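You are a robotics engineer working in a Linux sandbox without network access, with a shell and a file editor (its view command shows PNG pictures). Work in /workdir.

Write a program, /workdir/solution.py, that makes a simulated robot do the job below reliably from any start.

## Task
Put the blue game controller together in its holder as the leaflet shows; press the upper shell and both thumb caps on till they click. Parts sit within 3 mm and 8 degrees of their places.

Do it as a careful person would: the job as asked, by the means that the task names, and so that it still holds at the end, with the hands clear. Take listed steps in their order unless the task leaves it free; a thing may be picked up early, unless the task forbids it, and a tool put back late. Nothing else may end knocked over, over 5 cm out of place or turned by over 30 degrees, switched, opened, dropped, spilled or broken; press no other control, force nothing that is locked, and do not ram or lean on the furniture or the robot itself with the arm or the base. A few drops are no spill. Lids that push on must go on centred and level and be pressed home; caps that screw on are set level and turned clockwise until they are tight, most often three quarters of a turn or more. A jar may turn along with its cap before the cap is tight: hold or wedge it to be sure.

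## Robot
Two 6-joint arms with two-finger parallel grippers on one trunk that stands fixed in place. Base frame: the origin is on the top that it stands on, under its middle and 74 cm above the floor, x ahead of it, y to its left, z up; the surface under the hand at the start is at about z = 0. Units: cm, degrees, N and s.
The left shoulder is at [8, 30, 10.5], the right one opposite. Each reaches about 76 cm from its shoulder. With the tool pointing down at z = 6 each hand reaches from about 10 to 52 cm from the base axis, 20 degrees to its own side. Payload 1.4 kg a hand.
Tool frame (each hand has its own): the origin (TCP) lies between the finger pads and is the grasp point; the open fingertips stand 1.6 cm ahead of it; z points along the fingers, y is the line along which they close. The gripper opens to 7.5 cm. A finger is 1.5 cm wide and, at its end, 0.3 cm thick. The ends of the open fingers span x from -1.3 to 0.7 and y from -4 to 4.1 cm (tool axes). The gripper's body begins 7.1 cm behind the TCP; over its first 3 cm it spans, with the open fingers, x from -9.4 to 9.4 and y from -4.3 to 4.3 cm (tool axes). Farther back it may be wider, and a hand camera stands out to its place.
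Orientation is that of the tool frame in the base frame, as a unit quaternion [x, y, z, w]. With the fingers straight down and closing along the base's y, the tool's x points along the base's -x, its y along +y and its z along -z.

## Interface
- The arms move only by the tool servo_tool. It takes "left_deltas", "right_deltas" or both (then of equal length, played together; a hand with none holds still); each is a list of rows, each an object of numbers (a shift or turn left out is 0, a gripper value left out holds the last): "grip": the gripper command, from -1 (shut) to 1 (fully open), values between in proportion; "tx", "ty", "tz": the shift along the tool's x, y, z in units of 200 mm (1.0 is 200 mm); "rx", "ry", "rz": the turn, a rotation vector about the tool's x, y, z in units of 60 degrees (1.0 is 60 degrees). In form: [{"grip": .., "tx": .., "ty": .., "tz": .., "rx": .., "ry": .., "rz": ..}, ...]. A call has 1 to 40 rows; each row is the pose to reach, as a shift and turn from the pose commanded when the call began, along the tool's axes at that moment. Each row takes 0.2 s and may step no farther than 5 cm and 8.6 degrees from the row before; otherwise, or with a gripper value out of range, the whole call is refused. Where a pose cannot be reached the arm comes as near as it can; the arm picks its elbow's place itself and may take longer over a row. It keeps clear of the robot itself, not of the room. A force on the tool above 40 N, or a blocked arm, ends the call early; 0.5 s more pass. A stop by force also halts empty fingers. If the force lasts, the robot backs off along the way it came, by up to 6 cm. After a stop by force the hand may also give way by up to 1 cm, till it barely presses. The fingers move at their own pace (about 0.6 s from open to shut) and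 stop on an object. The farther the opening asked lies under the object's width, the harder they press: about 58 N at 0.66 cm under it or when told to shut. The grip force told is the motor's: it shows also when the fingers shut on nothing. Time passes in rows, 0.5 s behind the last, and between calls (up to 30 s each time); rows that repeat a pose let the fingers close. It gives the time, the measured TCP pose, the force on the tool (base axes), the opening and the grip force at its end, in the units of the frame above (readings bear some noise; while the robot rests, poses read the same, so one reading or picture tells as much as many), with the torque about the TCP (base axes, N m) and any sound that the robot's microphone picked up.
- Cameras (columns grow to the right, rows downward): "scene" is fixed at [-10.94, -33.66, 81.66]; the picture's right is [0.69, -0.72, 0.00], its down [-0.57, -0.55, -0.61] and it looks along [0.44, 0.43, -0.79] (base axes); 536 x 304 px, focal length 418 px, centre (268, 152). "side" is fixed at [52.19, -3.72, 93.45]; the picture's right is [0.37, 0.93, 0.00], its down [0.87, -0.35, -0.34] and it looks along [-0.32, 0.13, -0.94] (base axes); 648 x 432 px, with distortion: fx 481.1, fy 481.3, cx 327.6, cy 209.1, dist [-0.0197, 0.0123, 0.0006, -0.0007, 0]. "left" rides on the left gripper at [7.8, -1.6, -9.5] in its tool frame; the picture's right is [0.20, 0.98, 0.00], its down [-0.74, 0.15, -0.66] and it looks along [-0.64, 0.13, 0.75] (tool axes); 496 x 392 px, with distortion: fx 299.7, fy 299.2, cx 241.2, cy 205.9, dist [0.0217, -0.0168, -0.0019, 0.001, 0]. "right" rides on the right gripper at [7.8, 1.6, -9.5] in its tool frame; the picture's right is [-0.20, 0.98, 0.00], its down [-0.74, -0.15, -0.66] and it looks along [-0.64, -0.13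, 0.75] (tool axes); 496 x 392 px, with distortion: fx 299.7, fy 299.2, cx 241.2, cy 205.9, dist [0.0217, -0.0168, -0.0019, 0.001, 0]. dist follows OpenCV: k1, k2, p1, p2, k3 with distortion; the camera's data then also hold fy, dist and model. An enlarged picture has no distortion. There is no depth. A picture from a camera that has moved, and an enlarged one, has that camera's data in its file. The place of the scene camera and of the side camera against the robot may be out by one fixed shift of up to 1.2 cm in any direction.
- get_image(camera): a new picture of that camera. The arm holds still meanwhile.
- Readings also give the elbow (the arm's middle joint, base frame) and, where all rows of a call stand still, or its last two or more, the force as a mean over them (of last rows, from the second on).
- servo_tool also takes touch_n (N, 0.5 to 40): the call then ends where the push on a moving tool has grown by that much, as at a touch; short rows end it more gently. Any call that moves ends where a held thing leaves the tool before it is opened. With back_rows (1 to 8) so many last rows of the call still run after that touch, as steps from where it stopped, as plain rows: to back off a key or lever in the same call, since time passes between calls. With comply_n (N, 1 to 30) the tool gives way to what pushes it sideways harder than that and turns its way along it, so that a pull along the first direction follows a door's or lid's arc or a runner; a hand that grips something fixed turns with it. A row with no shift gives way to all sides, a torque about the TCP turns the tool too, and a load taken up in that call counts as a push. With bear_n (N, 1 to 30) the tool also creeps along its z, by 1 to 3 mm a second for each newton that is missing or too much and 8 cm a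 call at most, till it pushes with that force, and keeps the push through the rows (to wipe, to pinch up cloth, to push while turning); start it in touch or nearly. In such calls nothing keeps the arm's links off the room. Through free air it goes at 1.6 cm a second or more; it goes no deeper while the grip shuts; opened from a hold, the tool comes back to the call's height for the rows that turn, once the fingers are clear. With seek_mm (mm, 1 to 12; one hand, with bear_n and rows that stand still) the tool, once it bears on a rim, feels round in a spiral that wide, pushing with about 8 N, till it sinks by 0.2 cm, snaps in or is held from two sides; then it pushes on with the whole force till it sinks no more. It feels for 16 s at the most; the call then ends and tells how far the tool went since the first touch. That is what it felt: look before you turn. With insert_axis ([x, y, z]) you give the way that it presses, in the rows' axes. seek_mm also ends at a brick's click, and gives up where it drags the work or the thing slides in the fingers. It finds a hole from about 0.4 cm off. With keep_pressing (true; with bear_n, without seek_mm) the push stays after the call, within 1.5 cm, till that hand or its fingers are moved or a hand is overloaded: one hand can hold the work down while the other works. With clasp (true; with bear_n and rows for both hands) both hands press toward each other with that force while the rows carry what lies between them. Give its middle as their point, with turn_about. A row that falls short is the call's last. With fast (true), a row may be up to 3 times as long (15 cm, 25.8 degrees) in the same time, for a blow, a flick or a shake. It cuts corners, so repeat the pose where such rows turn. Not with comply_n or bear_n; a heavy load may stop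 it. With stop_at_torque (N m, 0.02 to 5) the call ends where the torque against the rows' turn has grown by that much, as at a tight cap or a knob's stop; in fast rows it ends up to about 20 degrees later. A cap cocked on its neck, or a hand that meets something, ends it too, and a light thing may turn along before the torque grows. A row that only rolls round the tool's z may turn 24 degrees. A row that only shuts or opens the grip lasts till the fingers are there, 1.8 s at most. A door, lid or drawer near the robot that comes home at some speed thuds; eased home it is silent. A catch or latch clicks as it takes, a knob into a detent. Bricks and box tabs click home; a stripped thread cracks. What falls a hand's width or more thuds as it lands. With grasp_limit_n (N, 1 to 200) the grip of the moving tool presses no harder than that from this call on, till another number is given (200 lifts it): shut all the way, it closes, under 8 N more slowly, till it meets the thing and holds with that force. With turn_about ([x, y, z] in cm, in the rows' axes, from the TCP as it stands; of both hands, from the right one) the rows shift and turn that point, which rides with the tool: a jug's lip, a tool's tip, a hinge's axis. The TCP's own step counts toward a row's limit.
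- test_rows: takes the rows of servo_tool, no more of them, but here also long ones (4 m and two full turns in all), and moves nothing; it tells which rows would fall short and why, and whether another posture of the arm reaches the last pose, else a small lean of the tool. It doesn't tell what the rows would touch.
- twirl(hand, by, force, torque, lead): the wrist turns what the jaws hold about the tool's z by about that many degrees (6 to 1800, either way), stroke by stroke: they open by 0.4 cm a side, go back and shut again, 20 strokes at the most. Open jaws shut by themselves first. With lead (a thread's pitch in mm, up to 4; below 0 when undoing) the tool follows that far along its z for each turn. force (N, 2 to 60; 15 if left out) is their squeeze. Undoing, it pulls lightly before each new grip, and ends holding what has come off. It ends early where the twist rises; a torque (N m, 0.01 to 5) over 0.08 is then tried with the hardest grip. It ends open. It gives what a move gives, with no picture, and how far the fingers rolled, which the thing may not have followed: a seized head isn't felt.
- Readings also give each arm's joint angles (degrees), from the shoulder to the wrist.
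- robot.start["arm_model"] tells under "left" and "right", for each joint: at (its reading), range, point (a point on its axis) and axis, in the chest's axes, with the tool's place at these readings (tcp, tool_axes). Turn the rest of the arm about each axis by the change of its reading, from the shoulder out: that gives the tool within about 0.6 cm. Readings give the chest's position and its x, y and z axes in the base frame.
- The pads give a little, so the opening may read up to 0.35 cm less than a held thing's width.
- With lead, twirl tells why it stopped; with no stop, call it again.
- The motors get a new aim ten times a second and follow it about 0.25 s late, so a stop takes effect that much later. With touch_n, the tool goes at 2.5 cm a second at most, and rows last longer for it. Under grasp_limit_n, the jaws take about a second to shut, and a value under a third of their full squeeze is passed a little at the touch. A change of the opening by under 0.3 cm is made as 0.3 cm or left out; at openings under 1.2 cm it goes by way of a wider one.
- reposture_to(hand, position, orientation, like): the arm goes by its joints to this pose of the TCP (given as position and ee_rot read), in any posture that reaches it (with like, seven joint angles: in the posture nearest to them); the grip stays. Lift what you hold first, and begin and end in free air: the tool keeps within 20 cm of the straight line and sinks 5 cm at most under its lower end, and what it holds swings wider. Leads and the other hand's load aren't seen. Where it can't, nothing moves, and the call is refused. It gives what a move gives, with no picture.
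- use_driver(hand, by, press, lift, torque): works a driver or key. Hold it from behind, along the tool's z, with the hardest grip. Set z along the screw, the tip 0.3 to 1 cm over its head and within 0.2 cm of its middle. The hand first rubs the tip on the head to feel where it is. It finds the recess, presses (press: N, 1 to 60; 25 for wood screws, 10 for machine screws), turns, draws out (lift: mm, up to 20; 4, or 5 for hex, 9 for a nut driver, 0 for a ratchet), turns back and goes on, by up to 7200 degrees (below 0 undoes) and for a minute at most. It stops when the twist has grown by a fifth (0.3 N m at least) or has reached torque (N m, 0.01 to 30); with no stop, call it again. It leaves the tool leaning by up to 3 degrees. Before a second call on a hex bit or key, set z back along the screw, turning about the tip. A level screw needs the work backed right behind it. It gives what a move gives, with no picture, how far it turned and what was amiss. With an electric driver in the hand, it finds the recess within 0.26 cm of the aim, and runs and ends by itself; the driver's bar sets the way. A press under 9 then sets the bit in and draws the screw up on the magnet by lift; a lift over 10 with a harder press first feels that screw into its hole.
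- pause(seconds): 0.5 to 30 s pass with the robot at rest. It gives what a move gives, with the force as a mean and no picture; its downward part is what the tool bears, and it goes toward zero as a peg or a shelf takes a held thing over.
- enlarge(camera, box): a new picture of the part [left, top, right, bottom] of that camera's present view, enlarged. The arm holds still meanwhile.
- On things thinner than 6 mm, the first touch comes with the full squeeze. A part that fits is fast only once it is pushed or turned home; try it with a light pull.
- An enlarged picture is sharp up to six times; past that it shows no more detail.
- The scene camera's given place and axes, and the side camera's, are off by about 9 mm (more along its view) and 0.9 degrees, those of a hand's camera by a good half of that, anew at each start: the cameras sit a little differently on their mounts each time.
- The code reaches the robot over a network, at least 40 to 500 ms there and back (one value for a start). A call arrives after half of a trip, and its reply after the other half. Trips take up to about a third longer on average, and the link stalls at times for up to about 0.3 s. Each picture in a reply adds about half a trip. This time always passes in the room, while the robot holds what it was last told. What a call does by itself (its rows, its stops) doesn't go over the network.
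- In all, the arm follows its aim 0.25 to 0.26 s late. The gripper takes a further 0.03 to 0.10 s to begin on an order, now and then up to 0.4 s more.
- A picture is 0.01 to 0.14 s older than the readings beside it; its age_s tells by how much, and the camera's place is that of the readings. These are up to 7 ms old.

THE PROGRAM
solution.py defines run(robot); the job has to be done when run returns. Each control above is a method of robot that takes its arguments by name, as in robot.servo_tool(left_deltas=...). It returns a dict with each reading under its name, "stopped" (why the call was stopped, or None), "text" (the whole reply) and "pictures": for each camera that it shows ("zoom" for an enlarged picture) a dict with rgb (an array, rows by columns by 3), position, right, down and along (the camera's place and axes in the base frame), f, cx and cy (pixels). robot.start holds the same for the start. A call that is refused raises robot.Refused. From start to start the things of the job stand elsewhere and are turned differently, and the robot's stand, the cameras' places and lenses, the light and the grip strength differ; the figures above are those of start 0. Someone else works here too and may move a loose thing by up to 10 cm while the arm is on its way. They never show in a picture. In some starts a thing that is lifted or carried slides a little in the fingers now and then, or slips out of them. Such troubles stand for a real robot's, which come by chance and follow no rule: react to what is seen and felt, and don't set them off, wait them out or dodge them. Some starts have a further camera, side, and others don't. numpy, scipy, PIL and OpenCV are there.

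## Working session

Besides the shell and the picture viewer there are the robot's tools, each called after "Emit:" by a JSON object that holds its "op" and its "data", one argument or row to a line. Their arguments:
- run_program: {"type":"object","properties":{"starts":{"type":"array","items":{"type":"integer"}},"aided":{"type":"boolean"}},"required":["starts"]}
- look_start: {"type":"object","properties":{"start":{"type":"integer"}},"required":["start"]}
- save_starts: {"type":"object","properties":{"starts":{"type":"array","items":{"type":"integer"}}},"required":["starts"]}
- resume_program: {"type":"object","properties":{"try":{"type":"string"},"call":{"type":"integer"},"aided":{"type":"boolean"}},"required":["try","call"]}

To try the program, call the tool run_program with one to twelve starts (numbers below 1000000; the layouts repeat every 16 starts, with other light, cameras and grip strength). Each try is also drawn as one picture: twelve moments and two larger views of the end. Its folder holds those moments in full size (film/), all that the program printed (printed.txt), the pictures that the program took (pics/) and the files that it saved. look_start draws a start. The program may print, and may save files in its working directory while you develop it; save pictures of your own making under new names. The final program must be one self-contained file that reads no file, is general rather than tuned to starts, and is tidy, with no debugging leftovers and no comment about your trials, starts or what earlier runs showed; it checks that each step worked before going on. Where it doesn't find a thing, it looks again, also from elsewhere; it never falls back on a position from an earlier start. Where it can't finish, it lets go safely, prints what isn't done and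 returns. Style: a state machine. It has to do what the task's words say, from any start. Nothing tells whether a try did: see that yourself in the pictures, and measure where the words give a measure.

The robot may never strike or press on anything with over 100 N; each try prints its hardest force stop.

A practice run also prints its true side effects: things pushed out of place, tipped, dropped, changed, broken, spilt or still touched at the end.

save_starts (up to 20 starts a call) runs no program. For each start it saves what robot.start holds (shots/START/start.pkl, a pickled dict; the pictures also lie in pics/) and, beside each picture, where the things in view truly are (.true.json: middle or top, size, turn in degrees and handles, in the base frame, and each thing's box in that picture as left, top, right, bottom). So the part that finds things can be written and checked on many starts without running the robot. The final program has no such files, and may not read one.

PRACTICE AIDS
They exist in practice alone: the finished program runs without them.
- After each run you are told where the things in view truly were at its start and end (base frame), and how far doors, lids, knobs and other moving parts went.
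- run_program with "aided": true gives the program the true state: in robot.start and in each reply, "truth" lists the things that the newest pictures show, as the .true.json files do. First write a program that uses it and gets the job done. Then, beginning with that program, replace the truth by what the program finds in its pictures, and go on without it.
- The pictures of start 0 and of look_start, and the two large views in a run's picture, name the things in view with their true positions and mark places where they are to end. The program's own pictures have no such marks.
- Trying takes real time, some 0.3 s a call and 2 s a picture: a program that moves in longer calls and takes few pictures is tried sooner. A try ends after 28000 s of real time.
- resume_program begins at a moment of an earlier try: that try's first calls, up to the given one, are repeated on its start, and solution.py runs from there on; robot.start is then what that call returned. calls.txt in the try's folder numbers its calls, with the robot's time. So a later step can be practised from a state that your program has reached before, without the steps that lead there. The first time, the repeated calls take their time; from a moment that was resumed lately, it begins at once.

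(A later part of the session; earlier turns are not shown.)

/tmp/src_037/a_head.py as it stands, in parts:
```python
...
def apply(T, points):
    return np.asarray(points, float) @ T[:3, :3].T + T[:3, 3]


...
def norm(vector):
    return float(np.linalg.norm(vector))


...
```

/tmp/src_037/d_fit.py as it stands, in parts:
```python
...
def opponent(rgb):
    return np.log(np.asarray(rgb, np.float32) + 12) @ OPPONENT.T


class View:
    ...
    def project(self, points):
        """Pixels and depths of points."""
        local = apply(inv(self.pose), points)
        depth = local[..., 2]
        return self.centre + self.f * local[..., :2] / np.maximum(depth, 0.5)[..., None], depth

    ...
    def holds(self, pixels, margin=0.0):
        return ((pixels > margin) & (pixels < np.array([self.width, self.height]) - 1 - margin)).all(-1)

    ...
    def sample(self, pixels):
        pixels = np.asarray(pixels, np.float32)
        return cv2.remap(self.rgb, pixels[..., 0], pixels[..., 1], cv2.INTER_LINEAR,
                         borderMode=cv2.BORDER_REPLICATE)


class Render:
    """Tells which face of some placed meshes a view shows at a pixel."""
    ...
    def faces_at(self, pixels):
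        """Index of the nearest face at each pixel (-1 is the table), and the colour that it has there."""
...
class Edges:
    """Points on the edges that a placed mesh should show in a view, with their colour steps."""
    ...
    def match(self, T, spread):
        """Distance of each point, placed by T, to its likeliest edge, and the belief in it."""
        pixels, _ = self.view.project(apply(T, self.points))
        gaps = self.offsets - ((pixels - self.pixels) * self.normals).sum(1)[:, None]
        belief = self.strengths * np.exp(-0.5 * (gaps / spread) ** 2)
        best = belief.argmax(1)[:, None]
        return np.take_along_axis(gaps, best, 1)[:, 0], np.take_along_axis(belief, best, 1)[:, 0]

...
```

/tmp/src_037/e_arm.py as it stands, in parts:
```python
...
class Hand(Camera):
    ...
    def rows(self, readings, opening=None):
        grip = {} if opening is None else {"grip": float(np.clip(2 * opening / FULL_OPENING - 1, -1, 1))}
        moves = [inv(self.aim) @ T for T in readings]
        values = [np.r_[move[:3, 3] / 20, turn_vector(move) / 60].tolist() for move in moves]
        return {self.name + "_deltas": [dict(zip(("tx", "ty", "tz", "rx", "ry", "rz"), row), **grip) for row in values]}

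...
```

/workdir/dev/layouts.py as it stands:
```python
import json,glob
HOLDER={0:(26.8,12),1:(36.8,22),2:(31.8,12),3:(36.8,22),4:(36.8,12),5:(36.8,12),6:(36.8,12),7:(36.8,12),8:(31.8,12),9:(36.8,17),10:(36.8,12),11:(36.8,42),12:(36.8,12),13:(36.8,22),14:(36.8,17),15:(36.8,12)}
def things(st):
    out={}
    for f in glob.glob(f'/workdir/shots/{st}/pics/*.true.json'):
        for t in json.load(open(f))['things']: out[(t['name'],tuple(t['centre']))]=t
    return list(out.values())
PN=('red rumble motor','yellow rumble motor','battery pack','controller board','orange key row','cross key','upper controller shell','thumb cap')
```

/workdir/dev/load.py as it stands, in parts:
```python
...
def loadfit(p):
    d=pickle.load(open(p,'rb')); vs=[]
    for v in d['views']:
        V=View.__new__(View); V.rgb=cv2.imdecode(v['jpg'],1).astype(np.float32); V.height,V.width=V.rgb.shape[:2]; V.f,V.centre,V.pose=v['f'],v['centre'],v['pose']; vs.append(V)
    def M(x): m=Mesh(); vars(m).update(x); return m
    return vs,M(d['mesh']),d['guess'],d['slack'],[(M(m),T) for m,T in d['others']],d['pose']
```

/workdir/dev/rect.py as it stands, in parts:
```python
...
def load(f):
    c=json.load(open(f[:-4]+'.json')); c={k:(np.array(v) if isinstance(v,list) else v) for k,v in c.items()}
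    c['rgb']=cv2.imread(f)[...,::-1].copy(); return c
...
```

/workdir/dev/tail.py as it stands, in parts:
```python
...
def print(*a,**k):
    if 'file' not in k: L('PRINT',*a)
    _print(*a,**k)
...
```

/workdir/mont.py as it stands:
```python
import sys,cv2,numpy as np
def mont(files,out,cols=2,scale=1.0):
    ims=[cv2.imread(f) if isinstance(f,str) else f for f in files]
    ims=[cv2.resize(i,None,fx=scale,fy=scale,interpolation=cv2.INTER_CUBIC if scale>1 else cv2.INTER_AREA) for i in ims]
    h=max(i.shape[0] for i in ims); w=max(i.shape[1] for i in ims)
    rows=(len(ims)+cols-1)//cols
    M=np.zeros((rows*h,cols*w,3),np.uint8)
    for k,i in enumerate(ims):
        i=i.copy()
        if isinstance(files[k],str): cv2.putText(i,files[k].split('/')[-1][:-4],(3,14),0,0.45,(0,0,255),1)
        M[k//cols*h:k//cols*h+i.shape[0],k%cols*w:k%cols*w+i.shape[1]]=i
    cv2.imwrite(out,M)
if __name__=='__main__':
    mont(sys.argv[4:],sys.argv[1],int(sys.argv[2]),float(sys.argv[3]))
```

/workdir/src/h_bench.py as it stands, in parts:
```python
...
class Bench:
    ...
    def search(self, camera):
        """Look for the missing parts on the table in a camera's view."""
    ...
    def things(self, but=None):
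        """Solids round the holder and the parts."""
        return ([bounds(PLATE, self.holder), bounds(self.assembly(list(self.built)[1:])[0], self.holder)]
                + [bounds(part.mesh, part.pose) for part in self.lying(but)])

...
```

```bash
cd /workdir && ./lg 038_start41 zzz 170 | awk '/== plan left thumb/{f=1} f' | head -48 | tail -38; ls runs/038_start40/f/21[0-5]*.jpg runs/038_start40/post*; python3 mont.py /tmp/m.png 2 0.8 runs/038_start40/f/21[0-5]*.jpg
```

```text
[405 830s] #187 fit_held assembly score 0.57 n 232 at [24.91 18.8 0.17] yaw -119.8 tilt 0.6 moved [-0.1 0.09 0.17 0.23 0.62 0. ] 
[406 832s] == carry left thumb cap (t 493)
[410 836s] #188 fit_held assembly score 0.65 n 182 at [38.42 22.04 6.38] yaw -90.4 tilt 0.3 moved [-0.12 -0.02 0.14 -0.12 -0.08 -0. ] 
[410 840s] #189 measure assembly score 0.58 n 693 at [36.84 17.37 0.12] yaw -90.1 tilt 0.3 moved [-0.01 0.15 0.12 0.23 -0.15 0.28] 
[410 840s] miss [-0.14 -0.27 2.71 -0.42 -0.07 -0.28] F [-2. -0.2 1.4] grip [-0.06 -0.08 -0. -0.6 -0.22 0. ]
[410 840s] == insert left thumb cap (t 0)
[414 844s] #190 fit_held assembly score 0.61 n 189 at [38.43 22.18 4.73] yaw -90.5 tilt 0.1 moved [-0.12 -0.03 0.15 -0.1 0.05 -0. ] 
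[414 846s] #191 measure assembly score 0.68 n 569 at [36.63 17.29 0.02] yaw -90.3 tilt 0.2 moved [-0.01 0.08 0.02 0.15 -0.02 0.12] 
[414 846s] miss [ 0.06 -0.06 1.16 -0.21 -0.12 -0.27] F [-1. -0.9 0.5] grip [-0.05 -0.08 0.01 -0.65 -0.33 0. ]
[417 850s] #192 fit_held assembly score 0.59 n 187 at [38.44 22.13 4.57] yaw -90.4 tilt 0.3 moved [-0.12 -0.03 0.14 -0.08 0.02 -0. ] 
[417 853s] #193 measure assembly score 0.71 n 537 at [36.64 17.2 -0.02] yaw -90.4 tilt 0.1 moved [-0. -0. -0.02 0.06 0.01 0.02] 
[417 853s] miss [ 0.04 -0.04 1.05 -0.34 0. -0.06] F [0.2 0.1 0.4] grip [-0.05 -0.09 0.01 -0.67 -0.4 0. ]
[421 859s] #194 fit_held assembly score 0.36 n 179 at [38.18 22.22 3.71] yaw -90.3 tilt 0.3 moved [-0.06 -0. -0.02 0.05 -0.47 0. ] 
[421 862s] #195 measure assembly score 0.75 n 415 at [36.68 17.2 0.01] yaw -90.4 tilt 0.2 moved [ 0.03 -0. 0.01 0.15 0.12 0.02] 
[421 862s] miss [-0.31 0.05 0.24 -0.32 0.1 0.04] F [ 2.1 -0.5 5.4] grip [-0.06 -0.09 -0.08 -0.2 -0.35 0. ]
[421 862s] == release left thumb cap (t 0)
[425 869s] == inspect left thumb cap (t 515)
[428 872s] #196 sight_seat assembly score 0.70 n 575 at [36.53 17.15 0.06] yaw -90.5 tilt 0.2 moved [-0.12 -0.06 0.06 0.1 0.22 -0.14] 
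[428 873s] #197 sits left thumb cap score 0.45 n 237 at [38.5 22.34 3.41] yaw -90.4 tilt 12.4 moved [ -0. 0.15 0.02 5.09 -11.31 -0.01] 
[428 873s] reckoned off [-0.05 0.1 -0.2 ] shift [ 0.12 0.03 -0.2 ]
[428 873s] PRINT left thumb cap: it isn't in its place
[428 873s] == recover left thumb cap (t 0)
[434 877s] == plan left thumb cap (t 0)
[434 877s] == search left thumb cap (t 0)
[436 881s] #198 sight_holder assembly score 0.65 n 459 at [36.65 17.19 -0.01] yaw -90.5 tilt 0.2 moved [ 0.01 -0.01 -0.01 -0.19 -0.12 -0.14] 
[442 905s] #203 sight_holder assembly score 0.70 n 612 at [36.97 17.06 -0.12] yaw -90.3 tilt 0.6 moved [ 0.02 0.04 -0.12 -0.26 -0.56 0.04] 
[443 914s] #205 locate left thumb cap score 0.21 n 116 at [10.52 38.01 -0.01] yaw 0.0 tilt 0.0 moved [-0.02 0.02 -0.01 -0. -0. 0. ] left
[444 918s] #207 sight_holder assembly score 0.82 n 132 at [36.72 17.71 0.14] yaw -90.2 tilt 0.2 moved [-0.05 -0.26 0.14 0.22 0.07 0.14] 
[445 926s] #209 locate left thumb cap score 0.30 n 75 at [ 32.72 -22.44 1.02] yaw -164.7 tilt 82.9 moved [-0.06 0.06 0.01 6.71 2.44 -4.97] scene
[446 934s] #210 locate left thumb cap score 0.26 n 53 at [42.99 -3.44 0.6 ] yaw -151.5 tilt 69.8 moved [-0.02 0.13 0.06 -1.91 -0.17 -2.04] scene
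[447 945s] #211 locate left thumb cap score 0.30 n 95 at [ 46.78 -24.39 1.01] yaw 171.2 tilt 90.3 moved [ 0.02 -0.01 0. -0.3 0.05 1.22] scene
[448 950s] #212 locate left thumb cap score 0.29 n 73 at [51.12 4.5 0.75] yaw 92.5 tilt 66.8 moved [-0.15 0.09 0.21 -1.41 -1.24 3.48] scene
[449 953s] #213 sight_holder assembly score 0.72 n 93 at [37.58 17.63 0.26] yaw -90.2 tilt 0.6 moved [-0.07 -0.15 0.26 0.46 -0.42 0.17] 
[450 962s] #215 locate left thumb cap score 0.39 n 83 at [ 26.3 -30.61 -0.22] yaw 0.0 tilt 0.0 moved [ 0.11 0.15 -0.22 -0. -0. 0. ] side
[451 968s] #216 locate left thumb cap score 0.46 n 63 at [ 25.98 -20.92 0.09] yaw 0.4 tilt 13.6 moved [ 0.08 -0.01 -0.05 -2.99 -0.79 0.75] side
[451 968s] == plan left thumb cap (t 0)
[451 968s] == review left thumb cap (t 0)
[451 968s] == next_part left thumb cap (t 0)
runs/038_start40/f/210_fit_held_assembly_0.57.jpg
runs/038_start40/f/211_measure_assembly_0.68.jpg
runs/038_start40/f/212_fit_held_assembly_0.31.jpg
runs/038_start40/f/213_measure_assembly_0.70.jpg
runs/038_start40/f/214_sight_seat_assembly_0.68.jpg
runs/038_start40/f/215_sits_left_thumb_cap_0.10.jpg
runs/038_start40/post0471.jpg
runs/038_start40/post0498.jpg
runs/038_start40/post0524.jpg
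runs/038_start40/post0553.jpg
runs/038_start40/post0579.jpg
runs/038_start40/post0618.jpg
runs/038_start40/post0666.jpg
runs/038_start40/post0701.jpg
runs/038_start40/post0759.jpg
runs/038_start40/post0820.jpg
runs/038_start40/post0883.jpg
runs/038_start40/post0923.jpg
runs/038_start40/post0952.jpg
```

View /tmp/m.png

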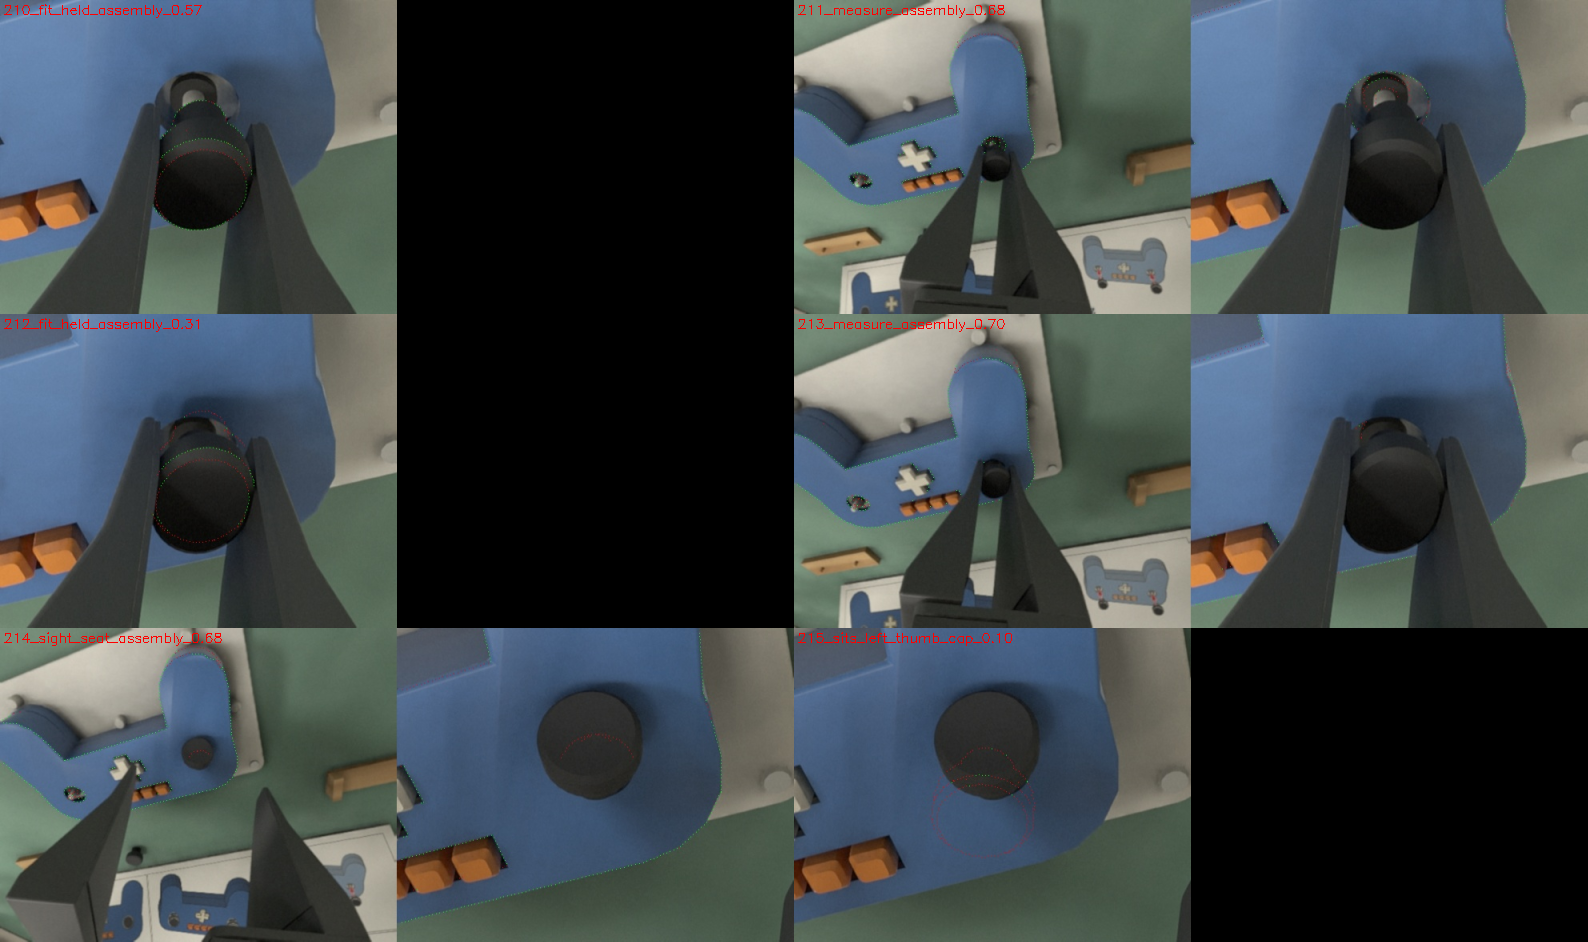

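```bash
cd /workdir && cat > dev/caps.py <<'E'
import re,sys,glob,numpy as np
np.set_printoptions(precision=2,suppress=True,linewidth=200)
name=sys.argv[1]
for run in sys.argv[2:]:
  for f in sorted(glob.glob(f'runs/{run}_*/log.txt')):
    on=False; rows=[]
    for l in open(f):
        if '== ' in l:
            if on and rows:
                k=max(i for i,r in enumerate(rows) if r[0][2]>0.62 or i==0)
                print(f[5:16],' | '.join(f'{r[0][:3]} s{r[1]} F{r[2]:.0f} gz{r[3]:.2f}' for r in rows[-2-min(2,max(0,len(rows)-4)):][-3:]),len(rows),l.split('==')[1].split()[0])
            on='== insert' in l and name in l; rows=[]
        m=re.search(r'fit_held .* score (\S+)',l)
        if m: sc=m.group(1)
        m=re.search(r'miss \[(.*?)\] F \[(.*?)\] grip \[(.*?)\]',l)
        if m and on: rows.append((np.array(m.group(1).split(),float),sc,float(m.group(2).split()[2]),float(m.group(3).split()[2])))
E
python3 dev/caps.py cap 036 037 038
```

```text
036_start10 [-0.01 -0.1   0.73] s0.55 F8 gz0.33 | [0.16 0.06 0.75] s0.58 F9 gz0.36 | [-0.07  0.08  0.07] s0.59 F4 gz0.36 14 release
036_start10 [ 0.01 -0.04  1.1 ] s0.56 F-0 gz0.08 | [-0.03 -0.08  0.64] s0.52 F5 gz0.09 | [ 0.1 -0.  -0. ] s0.55 F3 gz0.09 6 release
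036_start2/ [ 0.02 -0.01  1.07] s0.52 F-0 gz0.11 | [ 0.05  0.   -0.08] s0.52 F2 gz0.11 3 release
036_start2/ [-0.04 -0.1   0.64] s0.50 F6 gz0.05 | [ 0.01 -0.18  0.66] s0.50 F6 gz0.06 | [ 0.07 -0.09 -0.  ] s0.52 F3 gz0.06 7 release
036_start4/ [ 0.01 -0.04  1.03] s0.53 F-1 gz0.13 | [-0.03  0.07  0.62] s0.49 F6 gz0.14 | [ 0.05  0.05 -0.02] s0.50 F1 gz0.14 6 release
036_start4/ [-0.03 -0.04  0.99] s0.53 F-0 gz0.19 | [ 0.06 -0.16  0.65] s0.53 F6 gz0.20 | [0.04 0.01 0.03] s0.54 F2 gz0.20 6 release
036_start5/ [-0.14  0.13  0.57] s0.45 F8 gz0.17 | [ 0.08  0.09 -0.04] s0.52 F3 gz0.20 4 release
036_start5/ [-0.07  0.08  1.13] s0.55 F-0 gz-0.07 | [ 0.11 -0.02  1.3 ] s0.59 F0 gz-0.06 | [ 0.05 -0.04  0.01] s0.58 F4 gz-0.06 5 release
036_start7/ [0.01 0.04 1.01] s0.55 F0 gz0.09 | [ 0.07  0.02 -0.1 ] s0.54 F2 gz0.10 3 release
036_start7/ [ 0.09 -0.2   0.66] s0.53 F7 gz0.32 | [ 0.02 -0.23  0.67] s0.54 F5 gz0.33 | [-0.02  0.    0.04] s0.57 F3 gz0.33 6 release
036_start8/ [ 0.13 -0.14  0.55] s0.50 F9 gz0.11 | [-0.05 -0.03  0.55] s0.50 F7 gz0.11 | [ 0.08  0.03 -0.09] s0.50 F0 gz0.12 8 release
036_start8/ [-0.03  0.19  1.1 ] s0.48 F-0 gz0.13 | [-0.02  0.18  1.12] s0.49 F-1 gz0.14 | [ 0.17 -0.03 -0.04] s0.49 F2 gz0.14 5 release
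037_start12 [0.02 0.02 1.17] s0.58 F0 gz0.18 | [0.01 0.   0.02] s0.51 F3 gz0.17 3 release
037_start12 [-0.02  0.06  1.06] s0.56 F-1 gz0.14 | [ 0.06 -0.04  0.01] s0.57 F1 gz0.14 3 release
037_start15 [-0.03  0.12  1.04] s0.55 F0 gz0.01 | [0.01 0.04 1.08] s0.56 F-0 gz0.02 | [0.05 0.05 0.05] s0.53 F2 gz0.02 5 release
037_start15 [-0.    0.03  1.01] s0.57 F1 gz0.03 | [ 0.08  0.01 -0.02] s0.55 F2 gz0.03 3 release
037_start16 [-0.17  0.2   0.42] s0.29 F1 gz0.23 | [-0.13  0.22  0.35] s0.31 F6 gz0.24 4 release
037_start16 [-0.   -0.05  1.16] s0.54 F0 gz0.13 | [ 0.02  0.   -0.07] s0.51 F2 gz0.14 3 release
037_start17 [ 0.18 -0.    0.54] s0.49 F7 gz0.08 | [ 0.03  0.04 -0.11] s0.54 F3 gz0.08 4 release
037_start19 [-0.05  0.06  1.09] s0.60 F-0 gz0.18 | [ 0.12 -0.03 -0.05] s0.60 F4 gz0.18 4 release
037_start19 [0.05 0.12 1.23] s0.57 F2 gz0.08 | [0.03 0.01 1.12] s0.58 F2 gz0.09 | [ 0.1  -0.05 -0.02] s0.53 F2 gz0.09 5 release
037_start22 [0.01 0.13 0.55] s0.51 F7 gz0.06 | [ 0.09  0.07 -0.07] s0.54 F2 gz0.08 4 release
037_start25 [0.09 0.   0.47] s0.54 F6 gz0.10 | [-0.    0.02  0.49] s0.55 F8 gz0.11 | [ 0.1   0.1  -0.14] s0.50 F0 gz0.13 5 release
037_start25 [0.03 0.25 1.09] s0.56 F-1 gz0.15 | [-0.07  0.05  1.1 ] s0.57 F-1 gz0.16 | [ 0.05 -0.02 -0.02] s0.56 F2 gz0.16 5 release
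037_start29 [-0.    0.08  1.11] s0.61 F1 gz0.01 | [ 0.07  0.04 -0.1 ] s0.61 F2 gz0.00 3 release
037_start29 [-0.05 -0.11  0.54] s0.53 F8 gz0.12 | [ 0.05 -0.05 -0.09] s0.54 F3 gz0.13 4 release
038_start32 [-0.    0.11  0.55] s0.44 F8 gz0.16 | [ 0.24 -0.1   0.59] s0.49 F10 gz0.18 | [ 0.06  0.07 -0.08] s0.49 F3 gz0.19 5 release
038_start32 [ 0.21 -0.28  0.57] s0.46 F7 gz0.12 | [ 0.04 -0.01 -0.06] s0.48 F4 gz0.18 4 release
038_start33 [ 0.03 -0.14  0.64] s0.51 F10 gz0.15 | [ 0.13 -0.04  0.65] s0.50 F8 gz0.16 | [ 0.01  0.05 -0.01] s0.53 F5 gz0.16 5 release
038_start33 [-0.01  0.01  0.98] s0.50 F-0 gz0.31 | [-0.   -0.02  0.56] s0.49 F4 gz0.32 | [ 0.03 -0.03 -0.06] s0.51 F3 gz0.07 6 release
038_start35 [-0.05 -0.12  0.98] s0.63 F-1 gz0.16 | [-0.01  0.03  0.51] s0.59 F6 gz0.17 | [ 0.08  0.02 -0.1 ] s0.61 F2 gz0.17 6 release
038_start35 [-0.04 -0.08  0.64] s0.53 F7 gz0.19 | [ 0.03 -0.14  0.66] s0.55 F8 gz0.20 | [ 0.02 -0.05 -0.01] s0.56 F3 gz0.20 6 release
038_start36 [-0.02 -0.03  1.16] s0.52 F0 gz0.05 | [0.06 0.06 0.56] s0.50 F7 gz0.05 | [ 0.09 -0.01 -0.09] s0.50 F4 gz0.05 5 release
038_start36 [-0.11 -0.04  1.11] s0.54 F-0 gz0.11 | [ 0.04 -0.17  0.6 ] s0.52 F7 gz0.12 | [ 0.09 -0.04 -0.03] s0.55 F2 gz0.12 6 release
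038_start37 [0.01 0.1  0.58] s0.47 F8 gz0.00 | [ 0.07  0.04 -0.06] s0.50 F4 gz0.01 4 release
038_start37 [-0.02 -0.23  0.59] s0.52 F6 gz0.18 | [-0.07 -0.22  0.61] s0.51 F7 gz0.18 | [ 0.06 -0.03 -0.05] s0.53 F2 gz0.19 8 release
038_start38 [0.07 0.02 0.72] s0.56 F9 gz0.20 | [0.17 0.01 0.71] s0.59 F8 gz0.22 | [-0.01  0.05  0.04] s0.62 F3 gz0.22 12 release
038_start38 [-0.14 -0.13  0.61] s0.60 F6 gz0.22 | [-0.01 -0.2   0.61] s0.60 F6 gz0.22 | [ 0.07  0.08 -0.01] s0.63 F3 gz0.23 9 release
038_start39 [-0.04  0.01  1.16] s0.50 F-0 gz-0.09 | [ 0.09  0.04 -0.11] s0.51 F3 gz-0.08 3 release
038_start39 [ 0.12 -0.11  0.63] s0.48 F6 gz0.25 | [ 0.08 -0.14  0.64] s0.49 F6 gz0.26 | [ 0.04 -0.05 -0.03] s0.51 F2 gz0.26 6 release
038_start40 [0.03 0.11 0.88] s0.53 F0 gz0.31 | [-0.03  0.06  0.97] s0.57 F0 gz0.31 | [-0.29  0.2   0.33] s0.31 F6 gz0.25 5 release
038_start41 [ 0.04 -0.04  1.05] s0.59 F0 gz0.01 | [-0.31  0.05  0.24] s0.36 F5 gz-0.08 3 release
038_start42 [-0.02  0.1   0.62] s0.52 F6 gz-0.04 | [ 0.06  0.06 -0.  ] s0.55 F0 gz-0.03 4 release
038_start42 [-0.07 -0.    0.63] s0.55 F6 gz0.06 | [ 0.09 -0.15  0.66] s0.59 F5 gz0.07 | [ 0.05 -0.06 -0.01] s0.62 F3 gz0.07 7 release
```

```bash
cd /workdir && cat > dev/scores.py <<'E'
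import re,sys,glob,numpy as np,collections
S=collections.defaultdict(list)
for run in sys.argv[1:]:
  for f in sorted(glob.glob(f'runs/{run}_*/log.txt')):
    state=''; pend=[]
    for l in open(f):
        m=re.search(r'== (\w+)',l)
        if m:
            state=m.group(1)
            if state in('carry','set_aside','rake'):
                for k,v in pend: S[k+('ok',)].append(v)
                pend=[]
            if state=='recover':
                for k,v in pend: S[k+('bad',)].append(v)
                pend=[]
        m=re.search(r'#\d+ (locate|come_down) (.*) score (\S+) n (\d+) .*tilt (\S+) moved.*\] (\w*)',l)
        if m:
            name=m.group(2).replace('left ','').replace('right ','').replace('red ','').replace('yellow ','')
            cam='fixed' if m.group(6) in('scene','side') else 'hand'
            key=(name,state,cam,'tip' if float(m.group(5))>30 else 'up')
            if state in('approach','come_down'): pend.append((key,float(m.group(3))))
            elif state=='survey' : S[key+('',)].append(float(m.group(3)))
for k in sorted(S):
    v=np.sort(S[k]); print(k,len(v),'low',v[:6],'med %.2f'%np.median(v),'high',v[-3:])
E
python3 dev/scores.py 036 037 038 | grep -v "survey" | cut -c1-170; python3 dev/scores.py 036 037 038 | grep "survey" | cut -c1-170
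```

```text
('battery', 'approach', 'hand', 'up', 'bad') 4 low [0.76 0.77 0.82 0.86] med 0.79 high [0.77 0.82 0.86]
('battery', 'approach', 'hand', 'up', 'ok') 37 low [0.77 0.78 0.78 0.79 0.8  0.81] med 0.85 high [0.88 0.91 0.92]
('battery', 'come_down', 'hand', 'up', 'bad') 6 low [0.69 0.7  0.7  0.72 0.75 0.82] med 0.71 high [0.72 0.75 0.82]
('battery', 'come_down', 'hand', 'up', 'ok') 108 low [0.67 0.68 0.68 0.69 0.69 0.69] med 0.74 high [0.91 0.91 0.92]
('board', 'approach', 'hand', 'up', 'bad') 4 low [0.17 0.19 0.39 0.74] med 0.29 high [0.19 0.39 0.74]
('board', 'approach', 'hand', 'up', 'ok') 48 low [0.66 0.67 0.67 0.67 0.69 0.69] med 0.74 high [0.84 0.84 0.85]
('board', 'come_down', 'hand', 'up', 'bad') 3 low [0.74 0.76 0.77] med 0.76 high [0.74 0.76 0.77]
('board', 'come_down', 'hand', 'up', 'ok') 144 low [0.62 0.64 0.67 0.67 0.67 0.67] med 0.75 high [0.83 0.84 0.84]
('cross key', 'approach', 'hand', 'tip', 'bad') 5 low [0.29 0.32 0.62 0.74 0.74] med 0.62 high [0.62 0.74 0.74]
('cross key', 'approach', 'hand', 'tip', 'ok') 3 low [0.7  0.74 0.84] med 0.74 high [0.7  0.74 0.84]
('cross key', 'approach', 'hand', 'up', 'bad') 3 low [0.05 0.42 0.68] med 0.42 high [0.05 0.42 0.68]
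('cross key', 'approach', 'hand', 'up', 'ok') 34 low [0.58 0.61 0.62 0.62 0.63 0.63] med 0.68 high [0.73 0.74 0.75]
('cross key', 'come_down', 'hand', 'tip', 'bad') 3 low [0.47 0.47 0.49] med 0.47 high [0.47 0.47 0.49]
('cross key', 'come_down', 'hand', 'tip', 'ok') 6 low [0.56 0.63 0.66 0.66 0.71 0.71] med 0.66 high [0.66 0.71 0.71]
('cross key', 'come_down', 'hand', 'up', 'bad') 3 low [0.5  0.56 0.64] med 0.56 high [0.5  0.56 0.64]
('cross key', 'come_down', 'hand', 'up', 'ok') 99 low [0.46 0.46 0.46 0.46 0.47 0.47] med 0.59 high [0.67 0.67 0.68]
('key row', 'approach', 'hand', 'up', 'bad') 61 low [0.69 0.69 0.69 0.7  0.7  0.71] med 0.78 high [0.82 0.82 0.82]
('key row', 'approach', 'hand', 'up', 'ok') 33 low [0.63 0.65 0.69 0.7  0.71 0.72] med 0.77 high [0.82 0.83 0.83]
('key row', 'come_down', 'hand', 'up', 'bad') 2 low [0.04 0.82] med 0.43 high [0.04 0.82]
('key row', 'come_down', 'hand', 'up', 'ok') 99 low [0.51 0.53 0.58 0.58 0.59 0.59] med 0.76 high [0.83 0.83 0.84]
('motor', 'approach', 'hand', 'tip', 'ok') 2 low [0.65 0.68] med 0.67 high [0.65 0.68]
('motor', 'approach', 'hand', 'up', 'bad') 5 low [0.01 0.05 0.06 0.07 0.72] med 0.06 high [0.06 0.07 0.72]
('motor', 'approach', 'hand', 'up', 'ok') 65 low [0.57 0.59 0.64 0.64 0.65 0.65] med 0.70 high [0.76 0.76 0.79]
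('motor', 'come_down', 'hand', 'tip', 'ok') 6 low [0.57 0.57 0.57 0.58 0.58 0.59] med 0.57 high [0.58 0.58 0.59]
('motor', 'come_down', 'hand', 'up', 'bad') 3 low [0.63 0.69 0.71] med 0.69 high [0.63 0.69 0.71]
('motor', 'come_down', 'hand', 'up', 'ok') 189 low [0.46 0.47 0.48 0.49 0.5  0.51] med 0.67 high [0.75 0.75 0.75]
('thumb cap', 'approach', 'hand', 'tip', 'bad') 23 low [0.18 0.24 0.27 0.27 0.28 0.3 ] med 0.43 high [0.64 0.64 0.82]
('thumb cap', 'approach', 'hand', 'up', 'bad') 16 low [0.02 0.12 0.13 0.2  0.21 0.22] med 0.23 high [0.41 0.68 0.74]
('thumb cap', 'approach', 'hand', 'up', 'ok') 57 low [0.56 0.6  0.61 0.64 0.65 0.65] med 0.70 high [0.76 0.76 0.76]
('thumb cap', 'come_down', 'hand', 'tip', 'bad') 11 low [0.2  0.25 0.31 0.31 0.32 0.32] med 0.32 high [0.43 0.43 0.44]
('thumb cap', 'come_down', 'hand', 'up', 'bad') 4 low [0.01 0.56 0.57 0.66] med 0.56 high [0.56 0.57 0.66]
('thumb cap', 'come_down', 'hand', 'up', 'ok') 171 low [0.47 0.48 0.49 0.49 0.49 0.49] med 0.63 high [0.74 0.75 0.77]
('upper shell', 'approach', 'hand', 'up', 'bad') 3 low [0.19 0.81 0.83] med 0.81 high [0.19 0.81 0.83]
('upper shell', 'approach', 'hand', 'up', 'ok') 44 low [0.67 0.7  0.74 0.74 0.75 0.75] med 0.82 high [0.86 0.86 0.87]
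('upper shell', 'come_down', 'hand', 'up', 'bad') 6 low [0.8  0.8  0.81 0.81 0.81 0.82] med 0.81 high [0.81 0.81 0.82]
('upper shell', 'come_down', 'hand', 'up', 'ok') 132 low [0.68 0.69 0.72 0.72 0.72 0.73] med 0.79 high [0.85 0.85 0.85]
('battery', 'survey', 'hand', 'tip', '') 2 low [0.24 0.27] med 0.26 high [0.24 0.27]
('battery', 'survey', 'hand', 'up', '') 112 low [0.07 0.07 0.07 0.08 0.08 0.08] med 0.27 high [0.88 0.9  0.9 ]
('board', 'survey', 'hand', 'up', '') 36 low [0.12 0.16 0.2  0.24 0.24 0.25] med 0.73 high [0.86 0.87 0.88]
('cross key', 'survey', 'hand', 'up', '') 127 low [0.08 0.11 0.11 0.12 0.12 0.12] med 0.19 high [0.78 0.78 0.79]
('key row', 'survey', 'hand', 'up', '') 98 low [0.09 0.1  0.1  0.11 0.11 0.11] med 0.21 high [0.81 0.82 0.83]
('motor', 'survey', 'hand', 'up', '') 252 low [0.06 0.06 0.06 0.06 0.07 0.07] med 0.15 high [0.76 0.76 0.79]
('thumb cap', 'survey', 'hand', 'up', '') 122 low [0.1  0.1  0.11 0.11 0.11 0.11] med 0.23 high [0.78 0.78 0.78]
('upper shell', 'survey', 'hand', 'up', '') 31 low [0.19 0.19 0.23 0.74 0.75 0.77] med 0.82 high [0.84 0.85 0.85]
```

```bash
cd /workdir && ./lg 038_start41 zzz 170 | awk '/== plan left thumb/{f=1} f' | grep -n "locate.*\(left\|right\) *$\|come_down left\|fit_held" | awk '$0 ~ /score 0\.[4-9]/' | tail -22; ls runs/038_start41/f/*cap_0.[45]*.jpg | tail -20 | head -20 > /tmp/l; python3 mont.py /tmp/m.png 5 0.6 $(cat /tmp/l)
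```

```text
20:[417 850s] #192 fit_held assembly score 0.59 n 187 at [38.44 22.13 4.57] yaw -90.4 tilt 0.3 moved [-0.12 -0.03 0.14 -0.08 0.02 -0. ] 
61:[469 1036s] #223 locate left thumb cap score 0.43 n 136 at [ 32.56 -19.25 1.22] yaw -2.8 tilt 87.7 moved [-0.09 0.03 0.21 -2.27 -0. -2.81] right
65:[472 1042s] #225 locate left thumb cap score 0.43 n 90 at [ 33.58 -19.89 0.76] yaw -1.3 tilt 89.9 moved [-0.11 0.04 -0.25 -0.12 0.02 8.67] right
68:[476 1046s] #227 come_down left thumb cap score 0.43 n 194 at [ 32.91 -19.34 0.53] yaw -1.1 tilt 90.8 moved [-0.15 0.23 -0.47 0.93 -0.02 0.28] 
77:[493 1071s] #233 locate left thumb cap score 0.44 n 138 at [ 31.28 -25.18 1.21] yaw 88.2 tilt 92.0 moved [ 0. 0.08 0.21 0. 1.99 -1.75] right
91:[510 1119s] #242 locate left thumb cap score 0.44 n 135 at [ 33.12 -24.95 0.68] yaw -91.7 tilt 94.7 moved [-0. -0.05 -0.33 0. -4.66 -1.59] right
102:[528 1209s] #257 locate left thumb cap score 0.40 n 64 at [ 34.21 -30.58 0.81] yaw -117.9 tilt 84.0 moved [ 0.09 -0.09 -0.19 3.01 5.2 2.2 ] left
150:[584 1390s] #306 locate left thumb cap score 0.41 n 88 at [ 26.2 -29.33 0.98] yaw -1.5 tilt 100.3 moved [-0.01 0.17 -0.02 10.35 -0. -1.36] right
153:[588 1399s] #308 locate left thumb cap score 0.48 n 85 at [ 26.02 -29.67 -1.37] yaw -1.0 tilt 90.9 moved [ 0.07 0.18 -2.38 0.89 0.15 -10.9 ] right
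166:[609 1438s] #317 locate left thumb cap score 0.47 n 140 at [ 24.96 -30.4 0.91] yaw 88.4 tilt 91.3 moved [-0.03 0.05 -0.1 0. 1.3 -1.56] right
170:[612 1444s] #319 locate left thumb cap score 0.48 n 91 at [ 26.21 -31.36 1.14] yaw 178.1 tilt 90.6 moved [-0.2 0.04 0.13 -0.58 0. -1.85] right
173:[616 1451s] #321 locate left thumb cap score 0.48 n 95 at [ 26.03 -31.68 1.2 ] yaw 179.6 tilt 94.0 moved [ -0.06 0.01 0.19 -3.91 -0.68 -10. ] right
176:[620 1454s] #323 come_down left thumb cap score 0.44 n 177 at [ 25.96 -31.46 1.32] yaw 177.4 tilt 93.0 moved [-0.07 0.03 0.21 0.93 -0.15 -2.11] 
185:[639 1470s] #328 locate left thumb cap score 0.47 n 93 at [ 27.2 -33.1 0.74] yaw 178.8 tilt 93.6 moved [-0.1 -0.04 -0.27 -3.55 0.62 8.52] right
189:[642 1475s] #330 locate left thumb cap score 0.49 n 93 at [ 27.69 -33.15 0.64] yaw 177.6 tilt 92.9 moved [ -0.01 -0.09 -0.37 -2.9 -0.51 -12.09] right
192:[646 1478s] #332 come_down left thumb cap score 0.43 n 176 at [ 27.26 -32.99 1.32] yaw 177.8 tilt 92.3 moved [-0.18 0.13 0.24 0.62 -0.01 0.18] 
205:[667 1506s] #339 locate left thumb cap score 0.53 n 136 at [ 26.05 -24.21 0.69] yaw 82.4 tilt 86.3 moved [-0.04 -0.05 -0.32 -1.28 -3.52 12.78] right
209:[670 1512s] #341 locate left thumb cap score 0.47 n 88 at [ 28.02 -25.19 0.6 ] yaw -98.1 tilt 94.6 moved [ 0.04 -0. -0.41 0. -4.57 -7.81] right
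214:[674 1520s] #343 locate left thumb cap score 0.41 n 85 at [ 32.82 -26.18 0.24] yaw -0.5 tilt 24.9 moved [-0.35 0.11 0.1 4.44 10.35 -1.02] right
245:[715 1640s] #373 locate left thumb cap score 0.45 n 91 at [ 34.26 -19.41 0.91] yaw -95.8 tilt 100.2 moved [ 0.19 -0.08 -0.1 -0.01 -10.22 -5.29] right
286:[778 1796s] #412 locate left thumb cap score 0.41 n 55 at [ 37.8 -32.11 -0.26] yaw -0.6 tilt 26.1 moved [ 0.33 -0.28 -0.4 11.68 -4.49 -1.14] left
335:[840 2022s] #462 locate left thumb cap score 0.41 n 62 at [ 34.25 -30.57 0.94] yaw -120.5 tilt 83.5 moved [-0. -0.06 -0.06 3.23 5.6 -0.58] left
```

View /tmp/m.png

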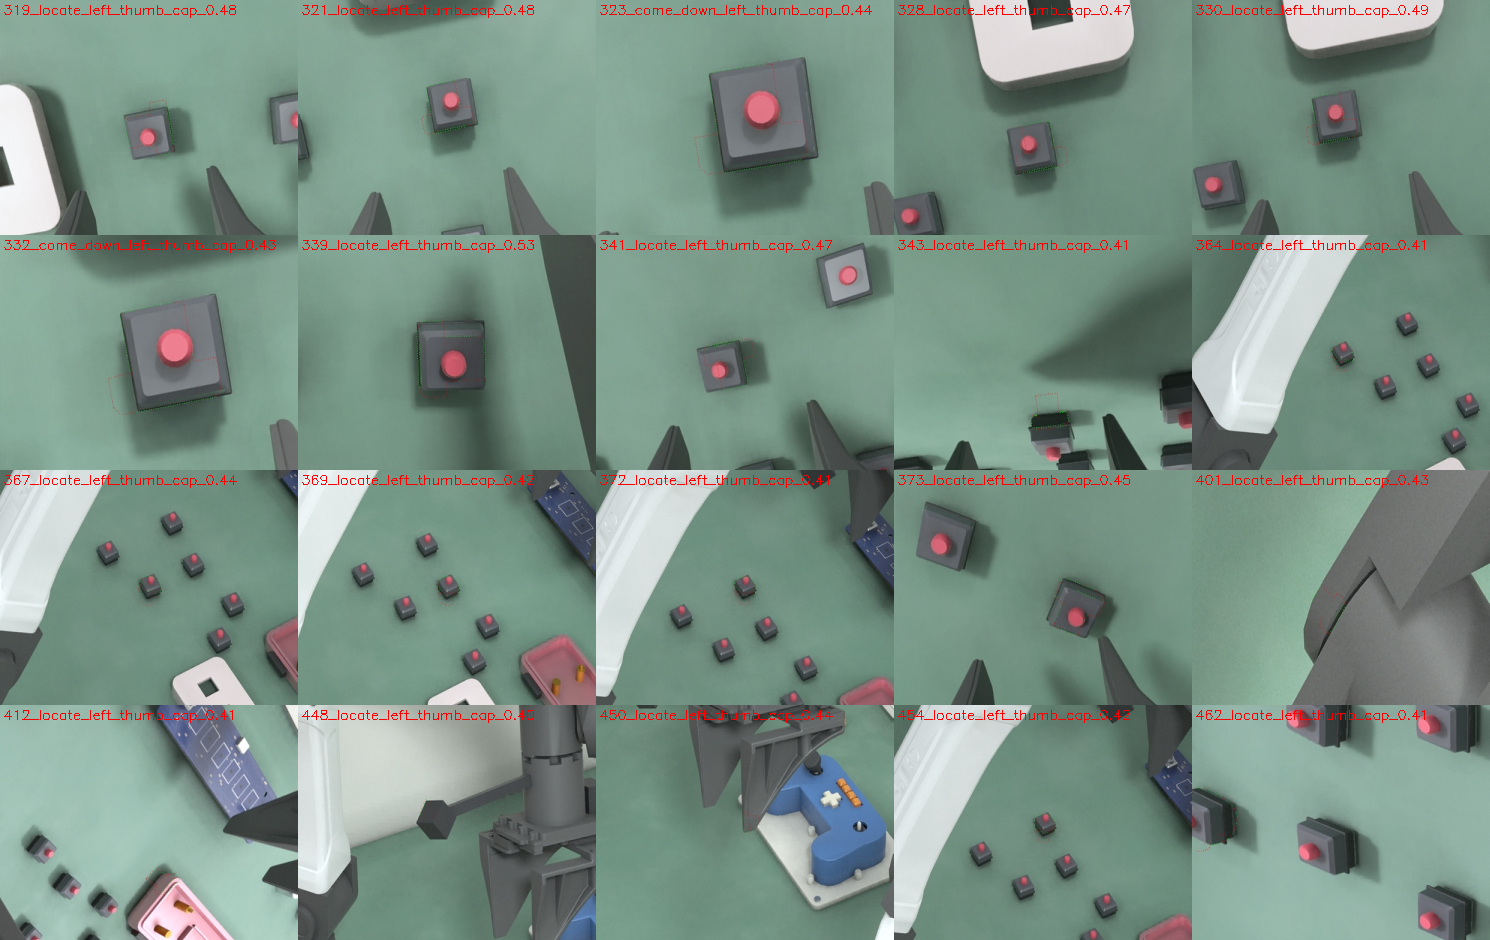

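```bash
cd /workdir && cat > dev/like.py <<'E'
exec(open('/workdir/dev/load.py').read())
import re
from multiprocessing import Pool
TN={'red motor':'red rumble motor','yellow motor':'yellow rumble motor','battery':'battery pack','board':'controller board','key row':'orange key row','cross key':'cross key','upper shell':'upper controller shell','left thumb cap':'thumb cap','right thumb cap':'thumb cap'}
def items(runs):
  for run in runs:
    for d in sorted(glob.glob(f'/workdir/runs/{run}_*')):
        st=int(d.split('start')[1])%16; th=things(st); state=''; pend=[]
        for l in open(d+'/log.txt'):
            m=re.search(r'== (\w+)',l)
            if m:
                state=m.group(1)
                if state in('carry','set_aside','rake','recover'):
                    for x in pend:
                        if state!='recover': x['true']=1
                        yield x
                    pend=[]
            m=re.search(r'#(\d+) locate (.*) score (\S+) n (\d+) at \[(.*?)\].*tilt (\S+) moved.*\] (\w*)',l)
            if m and float(m.group(3))>0.36:
                p=np.array(m.group(5).split(),float)
                near=any(t['name']==TN[m.group(2)] and norm(np.array(t['centre'][:2])-p[:2])<2.5 for t in th)
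                x=dict(path=glob.glob(d+'/f/%03d_*.pkl'%int(m.group(1)))[0],name=m.group(2),score=float(m.group(3)),n=int(m.group(4)),p=p,tilt=float(m.group(6)),cam=m.group(7),state=state,true=int(near))
                if state=='approach': pend.append(x)
                else: yield x
def ev(x):
    vs,mesh,guess,slack,others,T=loadfit(x['path']); v=vs[0]
    e=Edges(v,mesh,T,others)
    if len(e)<5: x['w']=x['w2']=x['like']=0; return x
    e.search(3); b=e.match(T,1.2)[1]
    x['w']=np.average(b,weights=e.size); x['w2']=np.average(b,weights=e.size**2)
    px=v.project(apply(T,mesh.points))[0]; lo,hi=px.min(0),px.max(0); m=0.25*(hi-lo).min()+3
    g=np.stack(np.meshgrid(*[np.linspace(a-m,b_+m,24) for a,b_ in zip(lo,hi)]),-1).reshape(-1,2); g=g[v.holds(g)]
    exp=opponent(Render(v,[(mesh,T),*others]).faces_at(g)[1]); obs=opponent(v.sample(g[None])[0])
    exp-=exp.mean(0); obs-=obs.mean(0)
    x['like']=(exp*obs).sum()/np.sqrt((exp**2).sum()*(obs**2).sum()+1e-9)
    return x
if __name__=='__main__':
    with Pool(8) as P: R=P.map(ev,list(items(sys.argv[1:])))
    pickle.dump(R,open('/tmp/like.pkl','wb'))
E
nproc; time python3 dev/like.py 036 037 038 && cat > dev/like2.py <<'E'
import pickle,numpy as np,collections
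np.set_printoptions(precision=2,suppress=True,linewidth=200)
R=pickle.load(open('/tmp/like.pkl','rb')); G=collections.defaultdict(list)
for x in R: G[(x['name'].replace('left ','').replace('right ','').replace('red ','').replace('yellow ',''),'fixed' if x['cam'] in('scene','side') else 'hand',x['true'])].append(x)
for k in sorted(G):
    print(k,len(G[k]))
    for f in ('score','w2','like'):
        v=np.sort([x[f] for x in G[k]]); print('    ',f,v[:7] if k[2] else v[-12:],'med %.2f'%np.median(v))
E
python3 dev/like2.py
```

```text
2
('battery', 'fixed', 1) 14
     score [0.51 0.51 0.51 0.52 0.52 0.52 0.52] med 0.52
     w2 [0.59 0.59 0.6  0.6  0.6  0.6  0.6 ] med 0.60
     like [0.52 0.52 0.52 0.52 0.52 0.52 0.53] med 0.53
('battery', 'hand', 0) 5
     score [0.38 0.38 0.39 0.84 0.86] med 0.39
     w2 [0.12 0.17 0.51 0.91 0.91] med 0.51
     like [0.07 0.2  0.34 0.83 0.88] med 0.34
('battery', 'hand', 1) 85
     score [0.37 0.37 0.37 0.37 0.38 0.7  0.73] med 0.83
     w2 [0.4  0.41 0.41 0.41 0.42 0.8  0.82] med 0.91
     like [0.3  0.3  0.3  0.3  0.32 0.75 0.78] med 0.91
('board', 'fixed', 0) 1
     score [0.65] med 0.65
     w2 [0.66] med 0.66
     like [0.43] med 0.43
('board', 'hand', 0) 5
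     score [0.39 0.47 0.48 0.75 0.8 ] med 0.48
     w2 [0.34 0.35 0.35 0.79 0.83] med 0.35
     like [0.28 0.47 0.72 0.74 0.85] med 0.72
('board', 'hand', 1) 78
     score [0.41 0.45 0.51 0.57 0.58 0.66 0.66] med 0.74
     w2 [0.38 0.4  0.47 0.47 0.49 0.63 0.64] med 0.74
     like [0.23 0.4  0.41 0.42 0.47 0.48 0.48] med 0.65
('cross key', 'fixed', 0) 4
     score [0.38 0.39 0.39 0.41] med 0.39
     w2 [0.3  0.33 0.36 0.36] med 0.34
     like [0.39 0.41 0.42 0.5 ] med 0.42
('cross key', 'hand', 0) 13
     score [0.38 0.38 0.42 0.43 0.46 0.52 0.62 0.71 0.72 0.74 0.74 0.83] med 0.52
     w2 [0.3  0.33 0.37 0.45 0.52 0.6  0.63 0.69 0.69 0.71 0.72 0.83] med 0.60
     like [0.31 0.39 0.48 0.49 0.49 0.51 0.51 0.6  0.6  0.69 0.83 0.83] med 0.51
('cross key', 'hand', 1) 67
     score [0.58 0.61 0.62 0.62 0.62 0.63 0.63] med 0.68
     w2 [0.58 0.63 0.66 0.67 0.67 0.68 0.68] med 0.72
     like [0.5  0.63 0.65 0.68 0.68 0.69 0.69] med 0.77
('key row', 'hand', 0) 1
     score [0.76] med 0.76
     w2 [0.73] med 0.73
     like [0.93] med 0.93
('key row', 'hand', 1) 134
     score [0.42 0.63 0.65 0.69 0.69 0.69 0.69] med 0.78
     w2 [0.42 0.63 0.65 0.71 0.71 0.71 0.72] med 0.80
     like [0.65 0.73 0.74 0.75 0.79 0.82 0.82] med 0.91
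('motor', 'fixed', 0) 3
     score [0.47 0.5  0.72] med 0.50
     w2 [0.46 0.6  0.79] med 0.60
     like [0.64 0.68 0.91] med 0.68
('motor', 'hand', 0) 49
     score [0.44 0.45 0.45 0.46 0.46 0.48 0.54 0.58 0.59 0.66 0.71 0.79] med 0.42
     w2 [0.4  0.4  0.41 0.42 0.42 0.45 0.52 0.68 0.68 0.7  0.75 0.83] med 0.37
     like [0.67 0.68 0.68 0.69 0.69 0.7  0.71 0.81 0.82 0.85 0.93 0.93] med 0.64
('motor', 'hand', 1) 125
     score [0.55 0.57 0.58 0.59 0.62 0.63 0.63] med 0.70
     w2 [0.65 0.65 0.65 0.66 0.66 0.66 0.68] med 0.75
     like [0.69 0.8  0.81 0.82 0.83 0.84 0.84] med 0.90
('thumb cap', 'fixed', 0) 91
     score [0.5  0.52 0.56 0.61 0.74 0.77 0.8  0.8  0.8  0.81 0.81 0.81] med 0.40
     w2 [0.47 0.48 0.5  0.62 0.78 0.83 0.83 0.83 0.83 0.86 0.86 0.86] med 0.34
     like [0.69 0.7  0.7  0.7  0.71 0.79 0.88 0.9  0.9  0.91 0.91 0.91] med 0.59
('thumb cap', 'fixed', 1) 10
     score [0.61 0.7  0.71 0.72 0.72 0.74 0.75] med 0.73
     w2 [0.76 0.79 0.82 0.83 0.83 0.83 0.84] med 0.83
     like [0.87 0.88 0.89 0.89 0.89 0.89 0.91] med 0.89
('thumb cap', 'hand', 0) 51
     score [0.59 0.59 0.6  0.6  0.6  0.6  0.6  0.64 0.64 0.68 0.76 0.82] med 0.43
     w2 [0.63 0.64 0.64 0.65 0.67 0.71 0.72 0.72 0.74 0.76 0.85 0.89] med 0.38
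     like [0.77 0.79 0.79 0.79 0.8  0.81 0.82 0.84 0.85 0.85 0.87 0.88] med 0.54
('thumb cap', 'hand', 1) 111
     score [0.56 0.6  0.61 0.61 0.63 0.63 0.64] med 0.71
     w2 [0.48 0.64 0.65 0.66 0.69 0.72 0.72] med 0.81
     like [0.51 0.52 0.55 0.56 0.74 0.75 0.76] med 0.85
('upper shell', 'hand', 0) 6
     score [0.68 0.81 0.81 0.83 0.83 0.86] med 0.82
     w2 [0.71 0.79 0.79 0.8  0.82 0.86] med 0.80
     like [0.74 0.77 0.82 0.82 0.83 0.84] med 0.82
('upper shell', 'hand', 1) 72
     score [0.67 0.7  0.74 0.74 0.74 0.75 0.75] med 0.82
     w2 [0.63 0.68 0.69 0.72 0.72 0.72 0.73] med 0.80
     like [0.71 0.71 0.72 0.72 0.72 0.72 0.76] med 0.81
real	0m5.821s
user	0m10.171s
sys	0m0.394s
```

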